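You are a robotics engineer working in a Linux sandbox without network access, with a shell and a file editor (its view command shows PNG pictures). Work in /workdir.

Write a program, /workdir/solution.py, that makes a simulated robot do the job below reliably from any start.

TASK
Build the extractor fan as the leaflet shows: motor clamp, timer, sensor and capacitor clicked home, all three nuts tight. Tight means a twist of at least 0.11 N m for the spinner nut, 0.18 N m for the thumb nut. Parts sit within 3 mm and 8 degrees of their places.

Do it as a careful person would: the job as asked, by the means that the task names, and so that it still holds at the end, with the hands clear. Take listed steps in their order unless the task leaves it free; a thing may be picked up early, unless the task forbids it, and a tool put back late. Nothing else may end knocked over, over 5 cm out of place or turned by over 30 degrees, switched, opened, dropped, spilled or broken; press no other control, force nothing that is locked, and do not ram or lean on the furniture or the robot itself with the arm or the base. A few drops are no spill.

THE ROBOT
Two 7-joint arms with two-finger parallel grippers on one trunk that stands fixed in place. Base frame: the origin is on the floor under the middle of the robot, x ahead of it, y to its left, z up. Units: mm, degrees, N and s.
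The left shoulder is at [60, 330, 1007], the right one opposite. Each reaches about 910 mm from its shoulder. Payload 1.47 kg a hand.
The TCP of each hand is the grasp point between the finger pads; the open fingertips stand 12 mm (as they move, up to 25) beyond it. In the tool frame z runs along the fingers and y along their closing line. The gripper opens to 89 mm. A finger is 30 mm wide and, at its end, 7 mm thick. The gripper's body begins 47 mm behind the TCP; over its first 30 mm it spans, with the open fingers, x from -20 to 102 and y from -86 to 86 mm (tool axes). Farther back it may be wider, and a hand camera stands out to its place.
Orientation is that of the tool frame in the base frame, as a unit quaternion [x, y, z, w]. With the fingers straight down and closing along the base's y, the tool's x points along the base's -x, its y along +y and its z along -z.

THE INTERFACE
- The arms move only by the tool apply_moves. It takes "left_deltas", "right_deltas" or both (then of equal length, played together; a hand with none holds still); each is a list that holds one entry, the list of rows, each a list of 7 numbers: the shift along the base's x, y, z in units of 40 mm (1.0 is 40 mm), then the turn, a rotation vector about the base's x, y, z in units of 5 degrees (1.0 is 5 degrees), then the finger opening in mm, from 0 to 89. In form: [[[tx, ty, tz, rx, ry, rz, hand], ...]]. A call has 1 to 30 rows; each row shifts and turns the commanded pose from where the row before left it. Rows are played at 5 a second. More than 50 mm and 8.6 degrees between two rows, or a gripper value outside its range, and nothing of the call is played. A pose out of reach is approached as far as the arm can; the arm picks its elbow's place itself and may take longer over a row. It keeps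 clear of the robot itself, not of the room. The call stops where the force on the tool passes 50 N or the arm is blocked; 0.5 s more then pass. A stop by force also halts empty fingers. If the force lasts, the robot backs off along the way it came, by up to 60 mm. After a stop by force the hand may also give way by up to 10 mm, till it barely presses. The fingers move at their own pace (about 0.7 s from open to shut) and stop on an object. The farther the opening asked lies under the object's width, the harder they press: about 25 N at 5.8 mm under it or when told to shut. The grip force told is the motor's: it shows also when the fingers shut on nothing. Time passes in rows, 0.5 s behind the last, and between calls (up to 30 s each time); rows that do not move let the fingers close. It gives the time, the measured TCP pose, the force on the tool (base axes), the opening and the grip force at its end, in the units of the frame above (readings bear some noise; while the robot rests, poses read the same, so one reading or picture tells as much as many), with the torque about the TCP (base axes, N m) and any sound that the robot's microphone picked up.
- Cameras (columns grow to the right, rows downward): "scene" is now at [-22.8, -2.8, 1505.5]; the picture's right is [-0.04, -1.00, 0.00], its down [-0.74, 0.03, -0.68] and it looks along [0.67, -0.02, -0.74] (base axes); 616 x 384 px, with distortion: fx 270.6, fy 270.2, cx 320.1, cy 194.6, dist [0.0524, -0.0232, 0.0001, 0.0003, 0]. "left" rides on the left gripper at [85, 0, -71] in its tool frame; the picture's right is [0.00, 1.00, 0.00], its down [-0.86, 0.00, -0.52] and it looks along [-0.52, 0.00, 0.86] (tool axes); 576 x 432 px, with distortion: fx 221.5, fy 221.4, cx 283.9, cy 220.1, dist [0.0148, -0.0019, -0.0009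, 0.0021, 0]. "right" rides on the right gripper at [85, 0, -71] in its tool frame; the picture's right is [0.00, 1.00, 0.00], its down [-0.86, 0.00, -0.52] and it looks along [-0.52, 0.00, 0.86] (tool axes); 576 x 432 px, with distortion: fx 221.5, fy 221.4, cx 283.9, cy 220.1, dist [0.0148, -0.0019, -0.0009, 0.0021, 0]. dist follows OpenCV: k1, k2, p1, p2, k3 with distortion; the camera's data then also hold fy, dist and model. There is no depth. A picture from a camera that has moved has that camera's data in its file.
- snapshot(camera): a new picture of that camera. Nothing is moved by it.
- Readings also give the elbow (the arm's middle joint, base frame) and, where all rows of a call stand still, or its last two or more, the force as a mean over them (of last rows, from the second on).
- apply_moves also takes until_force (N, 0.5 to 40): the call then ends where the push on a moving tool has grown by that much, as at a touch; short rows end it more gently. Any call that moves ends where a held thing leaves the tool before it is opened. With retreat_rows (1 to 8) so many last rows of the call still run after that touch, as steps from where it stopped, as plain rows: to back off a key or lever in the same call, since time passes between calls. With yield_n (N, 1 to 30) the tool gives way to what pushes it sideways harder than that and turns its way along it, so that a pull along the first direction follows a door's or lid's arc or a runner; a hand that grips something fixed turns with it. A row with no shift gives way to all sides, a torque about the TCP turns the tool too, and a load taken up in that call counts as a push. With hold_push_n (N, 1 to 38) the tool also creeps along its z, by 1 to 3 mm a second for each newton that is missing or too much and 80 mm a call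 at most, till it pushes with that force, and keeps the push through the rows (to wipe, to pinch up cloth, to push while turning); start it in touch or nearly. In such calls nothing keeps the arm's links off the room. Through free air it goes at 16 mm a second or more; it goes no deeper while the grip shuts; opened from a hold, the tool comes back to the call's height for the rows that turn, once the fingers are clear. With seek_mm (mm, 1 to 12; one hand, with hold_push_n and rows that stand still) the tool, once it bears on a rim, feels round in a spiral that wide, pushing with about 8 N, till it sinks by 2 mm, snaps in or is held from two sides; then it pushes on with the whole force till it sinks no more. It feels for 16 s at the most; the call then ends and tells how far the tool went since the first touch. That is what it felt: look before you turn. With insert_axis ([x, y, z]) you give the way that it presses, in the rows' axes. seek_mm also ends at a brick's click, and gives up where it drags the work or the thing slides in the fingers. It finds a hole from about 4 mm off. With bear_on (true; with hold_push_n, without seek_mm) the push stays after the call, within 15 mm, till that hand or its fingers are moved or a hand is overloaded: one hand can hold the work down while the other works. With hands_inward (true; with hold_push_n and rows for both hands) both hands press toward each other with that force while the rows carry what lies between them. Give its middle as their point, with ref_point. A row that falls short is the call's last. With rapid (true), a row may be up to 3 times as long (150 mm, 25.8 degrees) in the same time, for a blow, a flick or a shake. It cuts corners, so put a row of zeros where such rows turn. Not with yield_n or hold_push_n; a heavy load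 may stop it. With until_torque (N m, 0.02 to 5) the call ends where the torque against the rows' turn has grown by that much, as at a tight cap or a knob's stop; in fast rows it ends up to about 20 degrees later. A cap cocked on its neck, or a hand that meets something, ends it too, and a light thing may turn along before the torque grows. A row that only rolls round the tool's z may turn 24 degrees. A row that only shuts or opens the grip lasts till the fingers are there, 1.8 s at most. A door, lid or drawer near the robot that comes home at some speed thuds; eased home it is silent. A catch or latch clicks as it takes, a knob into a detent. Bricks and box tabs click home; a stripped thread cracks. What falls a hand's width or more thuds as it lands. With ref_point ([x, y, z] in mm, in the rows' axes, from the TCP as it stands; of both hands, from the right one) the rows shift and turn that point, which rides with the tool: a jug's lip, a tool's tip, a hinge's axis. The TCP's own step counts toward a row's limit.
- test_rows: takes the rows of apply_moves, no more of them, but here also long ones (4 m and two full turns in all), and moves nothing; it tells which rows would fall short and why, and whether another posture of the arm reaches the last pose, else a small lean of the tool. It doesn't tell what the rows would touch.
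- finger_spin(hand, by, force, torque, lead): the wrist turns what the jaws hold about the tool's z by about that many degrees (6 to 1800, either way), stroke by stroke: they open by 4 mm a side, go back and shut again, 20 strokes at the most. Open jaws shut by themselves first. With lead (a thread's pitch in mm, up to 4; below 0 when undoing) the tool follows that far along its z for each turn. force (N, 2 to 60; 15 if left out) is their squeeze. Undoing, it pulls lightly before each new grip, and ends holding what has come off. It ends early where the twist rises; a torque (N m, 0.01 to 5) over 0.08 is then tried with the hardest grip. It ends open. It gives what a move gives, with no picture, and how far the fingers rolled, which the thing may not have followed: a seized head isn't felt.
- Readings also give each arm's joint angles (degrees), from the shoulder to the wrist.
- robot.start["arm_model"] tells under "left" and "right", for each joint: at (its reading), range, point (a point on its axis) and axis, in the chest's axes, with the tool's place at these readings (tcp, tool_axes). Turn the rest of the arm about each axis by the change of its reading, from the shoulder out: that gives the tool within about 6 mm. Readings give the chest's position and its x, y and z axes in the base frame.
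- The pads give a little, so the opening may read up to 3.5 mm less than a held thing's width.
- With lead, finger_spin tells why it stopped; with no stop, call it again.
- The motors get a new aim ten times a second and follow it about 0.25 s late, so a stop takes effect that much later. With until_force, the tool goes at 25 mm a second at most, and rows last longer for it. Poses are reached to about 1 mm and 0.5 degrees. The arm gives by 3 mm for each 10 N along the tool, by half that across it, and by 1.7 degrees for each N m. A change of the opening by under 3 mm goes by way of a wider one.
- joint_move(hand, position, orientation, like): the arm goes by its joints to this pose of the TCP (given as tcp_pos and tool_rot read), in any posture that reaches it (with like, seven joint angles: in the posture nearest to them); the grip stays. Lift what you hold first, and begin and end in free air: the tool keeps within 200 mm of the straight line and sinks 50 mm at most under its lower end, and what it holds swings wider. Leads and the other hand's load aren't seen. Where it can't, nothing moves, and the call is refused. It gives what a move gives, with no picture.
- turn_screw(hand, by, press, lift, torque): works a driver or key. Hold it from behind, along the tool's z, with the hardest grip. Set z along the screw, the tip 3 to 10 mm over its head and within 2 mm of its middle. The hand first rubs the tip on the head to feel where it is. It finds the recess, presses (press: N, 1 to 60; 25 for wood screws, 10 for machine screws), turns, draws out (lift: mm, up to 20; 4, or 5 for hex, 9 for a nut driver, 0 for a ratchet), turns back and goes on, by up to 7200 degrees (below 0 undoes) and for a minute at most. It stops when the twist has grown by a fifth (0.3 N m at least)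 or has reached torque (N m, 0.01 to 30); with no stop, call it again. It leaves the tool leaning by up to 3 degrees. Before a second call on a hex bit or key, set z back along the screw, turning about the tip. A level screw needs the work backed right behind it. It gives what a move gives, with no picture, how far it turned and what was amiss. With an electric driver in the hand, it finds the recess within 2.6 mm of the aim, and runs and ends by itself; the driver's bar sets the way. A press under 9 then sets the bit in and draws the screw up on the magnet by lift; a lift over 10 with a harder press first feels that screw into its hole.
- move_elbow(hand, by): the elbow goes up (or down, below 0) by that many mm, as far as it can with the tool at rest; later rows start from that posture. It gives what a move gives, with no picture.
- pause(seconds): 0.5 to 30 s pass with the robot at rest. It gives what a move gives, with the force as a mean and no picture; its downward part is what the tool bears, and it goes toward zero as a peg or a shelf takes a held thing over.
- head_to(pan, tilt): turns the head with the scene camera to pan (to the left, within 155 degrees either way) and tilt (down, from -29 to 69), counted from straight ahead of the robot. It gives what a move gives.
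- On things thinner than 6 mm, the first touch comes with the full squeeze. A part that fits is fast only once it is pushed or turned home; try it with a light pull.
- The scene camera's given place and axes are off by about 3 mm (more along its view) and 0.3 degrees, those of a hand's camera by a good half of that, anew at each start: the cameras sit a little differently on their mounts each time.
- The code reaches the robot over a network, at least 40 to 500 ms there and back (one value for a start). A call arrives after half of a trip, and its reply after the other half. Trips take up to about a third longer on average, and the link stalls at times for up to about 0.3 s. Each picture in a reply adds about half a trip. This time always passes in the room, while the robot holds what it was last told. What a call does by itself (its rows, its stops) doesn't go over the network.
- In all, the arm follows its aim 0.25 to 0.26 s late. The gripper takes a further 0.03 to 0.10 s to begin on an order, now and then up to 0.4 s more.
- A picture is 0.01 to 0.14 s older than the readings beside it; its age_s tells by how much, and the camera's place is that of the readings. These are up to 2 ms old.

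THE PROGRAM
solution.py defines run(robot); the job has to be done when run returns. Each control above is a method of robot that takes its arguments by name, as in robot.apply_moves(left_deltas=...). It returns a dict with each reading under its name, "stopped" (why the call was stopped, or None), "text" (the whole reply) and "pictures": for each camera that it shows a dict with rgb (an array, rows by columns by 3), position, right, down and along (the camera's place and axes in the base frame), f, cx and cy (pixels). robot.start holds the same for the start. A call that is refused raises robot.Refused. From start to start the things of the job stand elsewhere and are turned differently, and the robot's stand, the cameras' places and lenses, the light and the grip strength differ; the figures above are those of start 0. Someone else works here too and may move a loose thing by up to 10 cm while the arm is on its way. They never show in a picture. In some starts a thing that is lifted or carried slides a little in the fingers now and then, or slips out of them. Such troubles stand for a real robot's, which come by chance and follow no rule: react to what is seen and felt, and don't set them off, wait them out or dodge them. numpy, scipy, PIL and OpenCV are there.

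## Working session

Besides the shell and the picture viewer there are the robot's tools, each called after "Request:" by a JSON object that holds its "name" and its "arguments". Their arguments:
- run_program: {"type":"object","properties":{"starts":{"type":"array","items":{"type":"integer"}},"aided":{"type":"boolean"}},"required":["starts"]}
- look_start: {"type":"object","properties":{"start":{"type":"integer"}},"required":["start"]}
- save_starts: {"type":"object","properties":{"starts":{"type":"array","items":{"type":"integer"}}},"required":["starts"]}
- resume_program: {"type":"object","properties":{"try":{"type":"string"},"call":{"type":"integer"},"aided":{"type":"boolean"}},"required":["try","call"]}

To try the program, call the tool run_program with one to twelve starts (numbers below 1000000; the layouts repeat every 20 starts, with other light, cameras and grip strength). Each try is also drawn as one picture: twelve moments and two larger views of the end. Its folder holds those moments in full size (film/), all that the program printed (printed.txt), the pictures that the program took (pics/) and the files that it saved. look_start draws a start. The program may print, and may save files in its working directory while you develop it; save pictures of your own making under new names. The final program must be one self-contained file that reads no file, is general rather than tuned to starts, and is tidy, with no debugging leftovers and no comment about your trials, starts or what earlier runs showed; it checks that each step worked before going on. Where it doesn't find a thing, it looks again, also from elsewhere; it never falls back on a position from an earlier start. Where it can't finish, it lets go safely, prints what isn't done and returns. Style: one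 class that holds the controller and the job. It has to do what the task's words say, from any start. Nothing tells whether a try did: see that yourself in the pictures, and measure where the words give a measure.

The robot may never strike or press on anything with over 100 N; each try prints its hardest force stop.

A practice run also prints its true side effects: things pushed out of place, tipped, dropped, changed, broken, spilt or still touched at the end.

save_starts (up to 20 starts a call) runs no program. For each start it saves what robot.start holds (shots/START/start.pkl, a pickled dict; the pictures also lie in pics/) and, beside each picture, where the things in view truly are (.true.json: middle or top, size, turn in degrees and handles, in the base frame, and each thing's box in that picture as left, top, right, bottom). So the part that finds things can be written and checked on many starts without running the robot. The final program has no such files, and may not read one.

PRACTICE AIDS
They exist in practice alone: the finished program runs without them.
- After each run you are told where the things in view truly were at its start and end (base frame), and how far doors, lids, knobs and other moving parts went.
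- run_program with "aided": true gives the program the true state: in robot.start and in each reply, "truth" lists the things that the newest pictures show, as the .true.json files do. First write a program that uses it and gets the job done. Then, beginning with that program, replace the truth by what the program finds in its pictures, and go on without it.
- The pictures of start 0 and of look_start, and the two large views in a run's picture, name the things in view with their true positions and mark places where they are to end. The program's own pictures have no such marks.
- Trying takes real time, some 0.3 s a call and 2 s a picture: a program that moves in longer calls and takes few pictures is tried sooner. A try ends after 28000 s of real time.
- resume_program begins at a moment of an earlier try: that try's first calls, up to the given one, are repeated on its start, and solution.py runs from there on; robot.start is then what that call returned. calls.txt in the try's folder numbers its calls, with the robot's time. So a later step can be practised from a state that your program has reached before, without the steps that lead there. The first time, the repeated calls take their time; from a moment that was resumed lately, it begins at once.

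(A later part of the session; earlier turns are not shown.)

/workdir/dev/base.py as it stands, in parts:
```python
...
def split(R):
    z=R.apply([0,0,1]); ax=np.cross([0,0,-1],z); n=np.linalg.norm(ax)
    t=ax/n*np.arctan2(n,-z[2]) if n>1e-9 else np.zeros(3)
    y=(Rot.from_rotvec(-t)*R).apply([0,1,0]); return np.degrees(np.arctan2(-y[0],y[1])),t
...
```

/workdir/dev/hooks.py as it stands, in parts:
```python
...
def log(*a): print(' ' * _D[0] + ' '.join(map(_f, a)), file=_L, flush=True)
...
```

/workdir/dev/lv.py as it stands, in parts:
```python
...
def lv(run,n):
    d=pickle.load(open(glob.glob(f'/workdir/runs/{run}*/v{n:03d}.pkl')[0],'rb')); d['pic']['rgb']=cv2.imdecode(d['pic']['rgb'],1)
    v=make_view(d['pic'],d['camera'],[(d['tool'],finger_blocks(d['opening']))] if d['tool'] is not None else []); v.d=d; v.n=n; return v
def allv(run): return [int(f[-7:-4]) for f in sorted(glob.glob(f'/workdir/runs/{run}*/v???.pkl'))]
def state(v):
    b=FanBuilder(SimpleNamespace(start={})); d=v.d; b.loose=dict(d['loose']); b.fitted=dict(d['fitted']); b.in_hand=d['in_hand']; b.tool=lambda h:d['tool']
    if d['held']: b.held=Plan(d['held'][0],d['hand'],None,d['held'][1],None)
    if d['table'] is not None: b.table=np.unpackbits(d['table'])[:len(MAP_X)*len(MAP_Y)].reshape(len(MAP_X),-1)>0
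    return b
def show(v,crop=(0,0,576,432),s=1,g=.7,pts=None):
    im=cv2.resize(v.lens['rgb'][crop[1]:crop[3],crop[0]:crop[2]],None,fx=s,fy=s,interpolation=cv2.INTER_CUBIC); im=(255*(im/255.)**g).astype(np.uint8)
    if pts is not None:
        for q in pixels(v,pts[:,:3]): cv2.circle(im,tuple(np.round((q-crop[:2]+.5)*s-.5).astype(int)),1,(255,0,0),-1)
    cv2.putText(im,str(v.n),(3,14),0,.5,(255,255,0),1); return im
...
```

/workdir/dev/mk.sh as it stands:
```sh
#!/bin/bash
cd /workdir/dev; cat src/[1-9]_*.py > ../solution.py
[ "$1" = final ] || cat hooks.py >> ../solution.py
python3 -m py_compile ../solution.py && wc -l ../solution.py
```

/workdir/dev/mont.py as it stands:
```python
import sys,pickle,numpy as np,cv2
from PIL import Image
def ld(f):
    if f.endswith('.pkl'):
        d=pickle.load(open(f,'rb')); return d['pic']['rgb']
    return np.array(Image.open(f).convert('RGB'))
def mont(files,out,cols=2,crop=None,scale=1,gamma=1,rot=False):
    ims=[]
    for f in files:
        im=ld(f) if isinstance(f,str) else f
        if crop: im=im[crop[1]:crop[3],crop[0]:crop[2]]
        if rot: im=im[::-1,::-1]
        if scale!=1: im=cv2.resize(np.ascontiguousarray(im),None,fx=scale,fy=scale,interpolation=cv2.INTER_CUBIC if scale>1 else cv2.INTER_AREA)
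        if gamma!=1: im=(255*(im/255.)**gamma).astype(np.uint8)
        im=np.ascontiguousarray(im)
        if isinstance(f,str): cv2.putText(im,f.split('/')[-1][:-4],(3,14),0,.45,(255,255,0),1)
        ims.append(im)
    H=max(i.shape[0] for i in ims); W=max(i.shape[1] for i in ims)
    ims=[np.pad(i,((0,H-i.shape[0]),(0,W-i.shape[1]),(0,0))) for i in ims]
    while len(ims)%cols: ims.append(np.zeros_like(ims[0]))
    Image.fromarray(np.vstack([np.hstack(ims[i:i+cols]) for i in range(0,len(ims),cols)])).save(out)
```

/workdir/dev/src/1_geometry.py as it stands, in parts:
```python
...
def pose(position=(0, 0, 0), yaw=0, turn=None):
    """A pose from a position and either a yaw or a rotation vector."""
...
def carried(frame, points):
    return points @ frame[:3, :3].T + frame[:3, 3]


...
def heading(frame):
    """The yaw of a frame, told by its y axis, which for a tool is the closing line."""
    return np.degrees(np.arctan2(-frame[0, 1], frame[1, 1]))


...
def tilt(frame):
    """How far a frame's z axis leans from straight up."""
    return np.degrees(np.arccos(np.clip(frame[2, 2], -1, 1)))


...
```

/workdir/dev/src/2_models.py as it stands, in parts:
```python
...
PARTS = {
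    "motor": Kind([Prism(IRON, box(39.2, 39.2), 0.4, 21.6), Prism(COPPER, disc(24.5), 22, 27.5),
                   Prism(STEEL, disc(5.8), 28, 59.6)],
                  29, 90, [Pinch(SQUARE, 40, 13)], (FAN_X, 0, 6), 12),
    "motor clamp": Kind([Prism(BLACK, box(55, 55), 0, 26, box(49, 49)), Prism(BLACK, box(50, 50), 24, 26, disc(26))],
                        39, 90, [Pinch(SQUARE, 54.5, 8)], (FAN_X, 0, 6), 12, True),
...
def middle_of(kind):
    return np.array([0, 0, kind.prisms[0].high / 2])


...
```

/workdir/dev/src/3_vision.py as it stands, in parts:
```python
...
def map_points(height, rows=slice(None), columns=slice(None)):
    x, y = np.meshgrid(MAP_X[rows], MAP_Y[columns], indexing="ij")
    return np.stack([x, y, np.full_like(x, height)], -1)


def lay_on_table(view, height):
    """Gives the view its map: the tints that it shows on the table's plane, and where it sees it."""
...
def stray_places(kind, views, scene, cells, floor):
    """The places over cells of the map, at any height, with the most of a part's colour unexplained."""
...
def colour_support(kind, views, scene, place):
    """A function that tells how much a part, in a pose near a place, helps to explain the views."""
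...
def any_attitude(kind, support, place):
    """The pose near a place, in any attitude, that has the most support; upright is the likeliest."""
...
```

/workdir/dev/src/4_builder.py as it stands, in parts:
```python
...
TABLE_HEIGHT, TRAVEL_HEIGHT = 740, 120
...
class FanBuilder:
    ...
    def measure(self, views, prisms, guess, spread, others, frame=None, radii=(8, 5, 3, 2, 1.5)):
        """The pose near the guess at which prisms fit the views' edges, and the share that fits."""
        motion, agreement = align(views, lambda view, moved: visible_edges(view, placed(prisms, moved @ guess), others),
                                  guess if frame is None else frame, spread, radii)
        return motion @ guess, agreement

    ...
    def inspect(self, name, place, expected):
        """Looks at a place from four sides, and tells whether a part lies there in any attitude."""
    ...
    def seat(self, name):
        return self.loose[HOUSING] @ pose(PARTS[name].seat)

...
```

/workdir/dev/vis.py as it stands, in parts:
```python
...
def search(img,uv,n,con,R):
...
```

```bash
cd /workdir/runs; for s in 100 102; do echo == $s; sed -n '/DROP grille/,$p' 042_start$s/log.txt | grep -v ' look v\|measure grille\|test ' | grep -v '^     *\.[0-9]* apply.* o88' | cut -c1-260 | head -48; done
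```

```text
== 100
DROP grille 6 8 <690.4 -143.8 894.7 y179.8 t164.0> <677.9 -143.9 740.0 y-90.6 t0.0>
.359 apply t874 r n2 p[671.6, -109.1, 894.8] F[0.6, 0.0, 0.2] M-0.01 o88.7 
 .360 apply t876 r n4 p[671.9, -109.2, 955.0] F[0.4, -0.4, -0.3] M0.0 o88.7 
>fit grille
 >retrieve grille
  >seek grille
   .362 head_ t881 r n0 p[401.8, -677.5, 1019.2] F[-0.3, -0.2, -0.6] M0.03 o88.7 q[-34, 2, -11, 106, 0, 72, -1] 
   .364 apply t886 l n13 p[594.2, 263.7, 1068.2] F[-0.2, 0.3, -0.5] M0.0 o89.0 q[10, -7, -2, 117, -5, 46, 11] 
    .366 apply t890 l n13 p[400.5, 679.5, 1019.2] F[0.4, 0.3, -0.1] M0.02 o89.0 q[-12, 2, -35, 106, 2, 72, -2] 
   .367 apply t893 r n12 p[591.9, -327.3, 1068.3] F[0.2, 0.7, 0.5] M0.01 o88.7 q[-16, -8, 15, 118, 3, 45, -2] 
   >inspect grille [687.5, -185.0, 816.0] <0.0 0.0 0.0 y-0.0 t0.0>
    measure fan housing [0.21, 1.39, 0.0] [0.0, 0.0, -0.0] 0.48
    INSPECT grille True 376 [706.22, -197.47, 793.75] 23.17 true [[[700.00 -196.00 812.00] 82.00 26]] cpu 49.18
   <inspect True
   .377 apply t951 r n26 p[398.4, -680.1, 1019.6] F[0.7, 0.0, -0.5] M0.01 o88.7 q[-84, 2, 39, 106, -1, 72, 0] 
  >plan_righting grille
  <plan_righting Plan(grille right w29.7 g<5.7 -0.0 35.3 y180.0 t160.0> -> <630.0 -480.0 740.0 y-54.7 t0.0>)
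  >take Plan(grille right w29.7 g<5.7 -0.0 35.3 y180.0 t160.0> -> <630.0 -480.0 740.0 y-54.7 t0.0>)
   .380 apply t957 r n18 p[707.5, -203.8, 955.3] F[-0.1, 0.3, 0.4] M-0.01 o88.7 q[-15, 53, 52, 54, -35, 88, -59] 
   .382 apply t960 r n6 p[699.5, -214.3, 848.4] F[0.1, -0.3, -0.2] M0.0 o39.8 
   .383 apply t962 r n7 p[700.4, -205.7, 831.0] F[0.1, -0.2, 0.6] M-0.02 o39.8 {'stopped': "TOUCH 7"}
  !take RuntimeError('the fingers met something over the grille')
 !retrieve RuntimeError('the fingers met something over the grille')
!fit RuntimeError('the fingers met something over the grille')
 .384 apply t964 r n6 p[701.7, -204.9, 954.0] F[-0.6, 0.4, -0.7] M-0.01 o39.8 
>fit grille
 >retrieve grille
  >seek grille
   >inspect grille [700.88, -196.88, 793.75] <700.9 -195.8 791.2 y81.9 t23.2>
    measure fan housing [-0.26, 0.02, 0.0] [0.0, 0.0, 0.02] 0.49
    INSPECT grille False 392 true [[[699.00 -196.00 812.00] 81.00 26]] cpu 51.07
   <inspect False
    .394 joint t1020 r n0 p[400.0, -679.8, 1019.8] F[0.3, -0.5, -0.5] M0.01 o88.7 q[-48, 2, 2, 106, 0, 72, -1] 
   .395 head_ t1022 r n0 p[400.3, -679.5, 1019.9] F[-0.3, 0.5, 0.4] M0.01 o88.7 q[-48, 2, 2, 106, 0, 72, -1] 
   .397 apply t1026 l n13 p[593.8, 261.1, 1067.8] F[0.4, -0.2, -0.2] M0.04 o89.0 q[12, -7, -4, 117, -6, 45, 12] 
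    .399 apply t1030 l n13 p[403.2, 679.2, 1018.0] F[-0.4, 0.1, -0.3] M0.01 o89.0 q[-14, 3, -32, 106, 1, 72, -1] 
   .400 apply t1033 r n12 p[593.9, -327.2, 1069.1] F[-0.6, -0.1, 0.0] M-0.01 o88.7 q[-23, -8, 22, 118, 5, 45, -3] 
   >inspect grille [687.5, -185.0, 816.0] <0.0 0.0 0.0 y-0.0 t0.0>
    measure fan housing [0.06, 0.06, 0.0] [0.0, 0.0, 0.07] 0.44
    INSPECT grille False 409 true [[[699.00 -196.00 812.00] 81.00 26]] cpu 40.56
   <inspect False
   >inspect grille [512.5, -840.0, 848.0] <0.0 0.0 0.0 y-0.0 t0.0>
    INSPECT grille False 418 true [[[699.00 -196.00 812.00] 81.00 26]] cpu 28.14
   <inspect False
    .420 joint t1140 r n0 p[399.6, -679.8, 1020.2] F[0.5, 0.3, -0.5] M0.02 o88.7 q[-56, 2, 10, 106, 0, 72, -1] 
   .421 apply t1144 l n17 p[500.3, 78.4, 1071.1] F[-0.4, -0.8, -0.1] M-0.03 o89.0 q[13, -11, 20, 119, -12, 52, 39] 
    .423 apply t1149 l n17 p[400.6, 681.7, 1018.1] F[0.6, 0.1, 0.0] M0.03 o89.0 q[-14, 2, -32, 106, 2, 72, -2] 
   .424 apply t1152 r n10 p[519.3, -518.5, 1068.5] F[0.5, -0.1, 0.2] M0.02 o88.7 q[-40, -14, 13, 122, 19, 50, -37] 
== 102
DROP grille 8 9 <591.7 -64.2 892.0 y-156.8 t179.6> <596.5 -97.8 740.0 y-81.8 t0.0>
.392 apply t1012 r n2 p[593.2, -64.3, 889.8] F[-0.2, 0.1, -0.9] M0.03 o88.8 
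 .393 apply t1014 r n4 p[591.3, -64.5, 951.1] F[-0.9, -0.6, 0.9] M-0.01 o88.8 
>fit grille
 >retrieve grille
  >seek grille
   .395 head_ t1020 r n0 p[398.9, -679.0, 1020.0] F[0.3, 0.1, 0.0] M-0.03 o88.8 q[-21, 2, -26, 106, 1, 72, -1] 
   .397 apply t1025 l n13 p[595.1, 258.4, 1070.2] F[0.3, 0.6, -0.9] M-0.03 o88.9 q[-1, -7, 9, 116, -4, 45, 11] 
   .400 apply t1032 r n12 p[594.4, -328.6, 1068.4] F[0.2, 0.6, 0.2] M0.01 o88.8 q[2, -8, -2, 118, 0, 45, 0] 
   >inspect grille [610.0, -105.0, 816.0] <0.0 0.0 0.0 y-0.0 t0.0>
    measure fan housing [0.89, 1.05, 0.0] [0.0, 0.0, 0.01] 0.69
    INSPECT grille True 409 [603.88, -100.23, 819.73] 9.15 true [[[607.00 -96.00 837.00] 101.00 11]] cpu 50.07
   <inspect True
   .410 apply t1091 r n27 p[399.1, -679.1, 1017.6] F[-0.8, -0.6, 0.4] M-0.03 o88.8 q[-70, 2, 24, 107, -1, 72, 0] 
  >plan_righting grille
  <plan_righting Plan(grille right w29.7 g<0.8 -2.8 33.9 y105.0 t170.0> -> <690.0 -340.0 740.0 y54.1 t0.0>)
  >take Plan(grille right w29.7 g<0.8 -2.8 33.9 y105.0 t170.0> -> <690.0 -340.0 740.0 y54.1 t0.0>)
   .413 apply t1100 r n17 p[604.0, -101.1, 950.1] F[-0.1, 0.1, 0.4] M-0.02 o88.8 q[-15, 35, 52, 85, -29, 75, 16] 
   .415 apply t1103 r n4 p[596.8, -97.2, 875.9] F[-0.1, 0.5, -0.8] M-0.03 o40.3 
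   .416 apply t1105 r n7 p[600.8, -94.9, 856.8] F[-0.3, 0.7, 0.9] M0.02 o40.4 {'stopped': "TOUCH 6"}
  !take RuntimeError('the fingers met something over the grille')
 !retrieve RuntimeError('the fingers met something over the grille')
!fit RuntimeError('the fingers met something over the grille')
 .417 apply t1107 r n5 p[600.7, -94.6, 950.8] F[0.6, -0.5, 0.5] M0.01 o40.2 
>fit grille
 >retrieve grille
  >seek grille
   >inspect grille [604.12, -96.95, 819.73] <604.5 -96.8 817.0 y100.3 t9.2>
    measure fan housing [0.08, 0.04, 0.0] [0.0, 0.0, -0.01] 0.65
    INSPECT grille False 425 true [[[607.00 -96.00 837.00] 101.00 11]] cpu 40.83
   <inspect False
    .427 joint t1165 r n0 p[399.9, -680.5, 1019.2] F[-0.4, 0.1, 0.5] M0.02 o88.6 q[-53, 2, 7, 106, 0, 72, 0] 
   .428 head_ t1166 r n0 p[399.9, -680.4, 1019.6] F[-0.2, -0.1, 0.4] M0.01 o88.6 q[-53, 2, 7, 106, 0, 72, 0] 
   .430 apply t1170 l n13 p[595.2, 259.0, 1069.9] F[-0.2, 0.5, -0.4] M-0.01 o88.9 q[0, -7, 8, 116, -4, 45, 10] 
   .433 apply t1178 r n12 p[591.2, -328.5, 1069.8] F[-0.2, 0.1, 0.0] M0.01 o88.6 q[-22, -9, 21, 118, 5, 45, -4] 
   >inspect grille [605.0, -100.0, 816.0] <0.0 0.0 0.0 y-0.0 t0.0>
    measure fan housing [-0.05, 0.04, 0.0] [0.0, 0.0, 0.0] 0.65
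    INSPECT grille True 442 [603.98, -100.52, 819.37] 9.11 true [[[607.00 -96.00 837.00] 101.00 11]] cpu 37.31
   <inspect True
   .443 apply t1236 r n27 p[399.8, -678.8, 1021.9] F[0.6, -1.2, -0.5] M0.02 o88.6 q[-125, 20, 90, 105, -21, 76, 15] 
   .444 joint t1239 r n0 p[400.2, -680.3, 1019.8] F[0.3, 0.0, -0.4] M0.02 o88.6 q[-47, 2, 1, 106, 0, 72, 0] 
  >plan_righting grille
  <plan_righting Plan(grille right w29.7 g<0.8 -2.8 33.9 y105.0 t170.0> -> <690.0 -340.0 740.0 y54.1 t0.0>)
  >take Plan(grille right w29.7 g<0.8 -2.8 33.9 y105.0 t170.0> -> <690.0 -340.0 740.0 y54.1 t0.0>)
   .447 apply t1246 r n17 p[602.8, -98.7, 952.1] F[-0.1, 0.3, -0.6] M0.01 o88.6 q[-2, 29, 33, 85, -16, 72, 8] 
   .449 apply t1250 r n5 p[597.9, -98.4, 874.9] F[-0.4, 0.5, -0.4] M-0.05 o39.7 
   .450 apply t1252 r n7 p[600.3, -95.6, 857.0] F[-1.1, -0.4, 1.4] M0.0 o39.7 {'stopped': "TOUCH 7"}
  !take RuntimeError('the fingers met something over the grille')
```

```bash
cd /workdir/runs; for s in 108 110; do echo == $s; grep 'DROP\|INSPECT\|^!fit' 042_start$s/log.txt | cut -c1-200 | tail -7; done; echo == 100; grep 'DROP motor \|INSPECT motor \|^!fit\|<plan_right' 042_start100/log.txt | cut -c1-200 | head -16
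```

```text
== 108
!fit RuntimeError('no way was found to take up the fallen motor clamp')
    INSPECT motor clamp True 132 [578.45, 54.99, 802.19] 66.71 true [[[578.00 56.00 802.00] 130.00 67]] cpu 8.43
!fit RuntimeError('no way was found to take up the fallen motor clamp')
    INSPECT motor clamp True 142 [578.44, 55.07, 802.06] 66.77 true [[[578.00 56.00 802.00] 130.00 67]] cpu 9.01
!fit RuntimeError('no way was found to take up the fallen motor clamp')
    INSPECT motor clamp True 152 [578.36, 55.08, 801.97] 66.68 true [[[578.00 56.00 802.00] 130.00 67]] cpu 9.14
!fit RuntimeError('no way was found to take up the fallen motor clamp')
== 110
!fit RuntimeError('the fingers did not close on the impeller')
    INSPECT impeller True 251 [601.08, 42.03, 763.85] 1.39 true [[[600.00 41.00 751.00] -15.00 179]] cpu 12.12
!fit RuntimeError('the fingers did not close on the impeller')
    INSPECT impeller True 270 [600.99, 42.27, 763.76] 1.31 true [[[600.00 41.00 751.00] -15.00 179]] cpu 11.57
!fit RuntimeError('the fingers did not close on the impeller')
    INSPECT impeller True 290 [601.0, 41.92, 763.93] 1.37 true [[[600.00 41.00 751.00] -15.00 179]] cpu 12.14
!fit RuntimeError('the fingers did not close on the impeller')
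== 100
DROP motor 3 5 <660.8 -84.6 895.7 y177.4 t179.5> <684.5 -145.8 740.0 y-91.8 t0.0>
    INSPECT motor True 38 [681.45, -72.39, 769.98] 112.36 true [[[690.00 -87.00 761.00] -97.00 114]] cpu 6.31
  <plan_righting Plan(motor right w40 g<-21.3 2.9 12.0 y0.0 t110.0> -> <680.2 -543.5 759.6 y161.0 t90.0>)
!fit RuntimeError('the fingers met something over the motor')
    INSPECT motor True 56 [684.66, -73.26, 769.88] 112.45 true [[[691.00 -88.00 761.00] -91.00 116]] cpu 7.12
  <plan_righting Plan(motor right w40 g<-20.3 1.8 12.5 y0.0 t110.0> -> <680.2 -543.5 759.6 y161.0 t90.0>)
!fit RuntimeError('the fingers met something over the motor')
    INSPECT motor True 74 [685.41, -73.39, 770.0] 111.54 true [[[691.00 -89.00 761.00] -90.00 116]] cpu 7.90
  <plan_righting Plan(motor right w40 g<2.6 23.8 4.3 y-90.0 t80.0> -> <672.1 -550.6 759.6 y-124.0 t90.0>)
    INSPECT motor True 97 [665.84, -540.18, 762.21] 90.80 true [[[664.00 -520.00 760.00] 94.00 90]] cpu 6.26
  <plan_righting Plan(motor right w40 g<-0.0 13.1 25.1 y90.0 t110.0> -> <670.0 -540.0 739.6 y71.0 t0.0>)
    INSPECT motor True 120 [671.97, -540.29, 752.14] 1.50 true [[[672.00 -540.00 770.00] 162.00 0]] cpu 5.05
DROP motor clamp 3 11 <627.6 74.6 894.8 y-126.1 t164.0> <678.5 -143.6 740.0 y-90.7 t0.0>
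    INSPECT motor clamp True 181 [672.86, 75.91, 753.13] 0.32 true [[[674.00 76.00 753.00] 142.00 0]] cpu 8.06
  <plan_righting Plan(impeller left w30 g<-2.9 4.9 42.3 y120.0 t160.0> -> <590.0 60.0 740.0 y33.0 t0.0>)
  <plan_righting Plan(grille right w29.7 g<5.7 -0.0 35.3 y180.0 t160.0> -> <630.0 -480.0 740.0 y-54.7 t0.0>)
```

```bash
cd /workdir/dev; cat > t21.py <<'E'
from lv import *
from multiprocessing import Pool
np.set_printoptions(precision=1,suppress=True,linewidth=200)
name='grille'; kind=PARTS[name]
def job(a):
    run,last,place,true=a; ns=[n for n in allv(run) if n<=last][-4:]
    views=[lv(run,n) for n in ns]; out=[f'{run} {ns} true {true}']
    b=state(views[-1]); b.fallen={name}
    for v in views: lay_on_table(v,740)
    place=np.array(place,float); middle=pose(middle_of(kind))
    scene, cells = b.scene(place, 200), norm((map_points(0) - place)[..., :2], axis=2) < 60
    place = next(stray_places(kind, views, scene, cells, TABLE_HEIGHT))
    support=colour_support(kind, views, scene, place); t=time.time()
    def S(f): return f'{carried(f,middle_of(kind))} y{heading(f):.0f} t{tilt(f):.0f} s{support(f):.2f}'
    level=max((pose((*place[:2] + shift, 816)) for shift in product(range(-64, 65, 8), repeat=2)),key=support)
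    out.append(f' place {place} level {S(level)}')
    support=colour_support(kind, views, scene, carried(level,middle_of(kind)))
    found=any_attitude(kind,support,carried(level,middle_of(kind))); out.append(' found '+S(found))
    for start in (level,found):
        r=[b.measure(views,kind.prisms,start@pose(yaw=yaw),(4,4,4,6,6,8),scene) for yaw in range(0,180,15)]
        f,a=max(r,key=lambda p:p[1]); out.append(f'  scan {S(f)} a{a:.2f}')
        for k in range(2):
            f,a=b.measure(views,kind.prisms,f,(4,4,4,6,6,8),scene); out.append(f'   again {S(f)} a{a:.2f}')
    return '\n'.join(out)
jobs=[('041_start102',376,(600,-110,816),'604 -108 827 y98 t1'),('042_start100',376,(687,-185,816),'700 -196 812 y82 t26'),('042_start100',392,(700,-196,793),'same'),('042_start102',409,(610,-105,816),'607 -96 837 y101 t11'),('042_start102',425,(604,-97,819),'same')]
for r in Pool(5).map(job,jobs): print(r)
mont([show(lv(r,n),(100,40,480,340),1.3) for r,n in (('042_start100',370),('042_start100',374),('042_start102',403),('042_start102',407))],'/workdir/dev/t.png',2)
E
nproc; time python3 t21.py
```

```text
2
041_start102 [370, 372, 374, 376] true 604 -108 827 y98 t1
 place [572.5 -57.5 816. ] level [ 604.5 -113.5  818.8] y-0 t0 s0.25
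 found [ 605.1 -110.3  820.4] y-82 t2 s0.44
  scan [ 604.4 -109.7  818.9] y98 t1 s0.44 a0.78
   again [ 604.4 -109.7  818.9] y98 t1 s0.44 a0.78
   again [ 604.4 -109.7  818.9] y98 t1 s0.44 a0.78
  scan [ 604.4 -109.7  818.9] y-82 t1 s0.44 a0.78
   again [ 604.4 -109.7  818.9] y-82 t1 s0.44 a0.78
   again [ 604.4 -109.7  818.9] y-82 t1 s0.44 a0.78
042_start100 [370, 372, 374, 376] true 700 -196 812 y82 t26
 place [ 727.5 -227.5  784. ] level [ 695.5 -195.5  818.8] y-0 t0 s0.10
 found [ 700.8 -193.6  809.6] y83 t23 s0.33
  scan [ 697.7 -196.3  815.7] y77 t10 s0.19 a0.28
   again [ 699.9 -195.5  809.9] y82 t19 s0.29 a0.42
   again [ 701.  -193.   805.6] y82 t26 s0.34 a0.74
  scan [ 701.  -193.   805.6] y82 t26 s0.34 a0.74
   again [ 701.  -193.   805.6] y82 t26 s0.34 a0.74
   again [ 701.  -193.   805.6] y82 t26 s0.34 a0.74
042_start100 [386, 388, 390, 392] true same
 place [ 742.5 -235.   768. ] level [ 694.5 -171.   818.8] y-0 t0 s0.10
 found [ 700.3 -193.6  808.5] y82 t24 s0.34
  scan [ 695.  -170.7  816. ] y76 t2 s0.07 a0.24
   again [ 695.2 -170.6  814.6] y76 t4 s0.07 a0.25
   again [ 695.2 -170.5  814.3] y76 t5 s0.06 a0.25
  scan [ 700.4 -192.5  805.9] y82 t26 s0.35 a0.70
   again [ 700.4 -192.5  805.9] y82 t26 s0.35 a0.70
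   again [ 700.4 -192.5  805.9] y82 t26 s0.35 a0.70
042_start102 [403, 405, 407, 409] true 607 -96 837 y101 t11
 place [572.5 -62.5 784. ] level [ 604.5 -102.5  818.8] y-0 t0 s0.28
 found [608.2 -97.7 830.2] y-81 t12 s0.51
  scan [ 603.8 -100.4  819.6] y100 t9 s0.34 a0.37
   again [ 603.8 -100.2  819.8] y100 t9 s0.35 a0.37
   again [ 603.8 -100.   819.8] y100 t9 s0.35 a0.37
  scan [608.7 -96.9 829.7] y-80 t12 s0.50 a0.81
   again [608.7 -96.9 829.7] y-80 t12 s0.50 a0.81
   again [608.7 -96.9 829.7] y-80 t12 s0.50 a0.81
042_start102 [419, 421, 423, 425] true same
 place [570. -50. 800.] level [610.  -98.  818.8] y-0 t0 s0.25
 found [608.1 -97.4 831.6] y-80 t10 s0.51
  scan [610.  -97.7 820.2] y14 t1 s0.24 a0.29
   again [609.9 -97.2 822.1] y14 t4 s0.25 a0.31
   again [609.  -96.9 829. ] y12 t11 s0.31 a0.43
  scan [608.6 -96.9 829.9] y-80 t12 s0.51 a0.80
   again [608.6 -96.9 829.9] y-80 t12 s0.51 a0.79
   again [608.6 -96.9 829.9] y-80 t12 s0.51 a0.80
real	2m42.131s
user	5m17.787s
sys	0m0.701s
```

View /workdir/dev/t.png

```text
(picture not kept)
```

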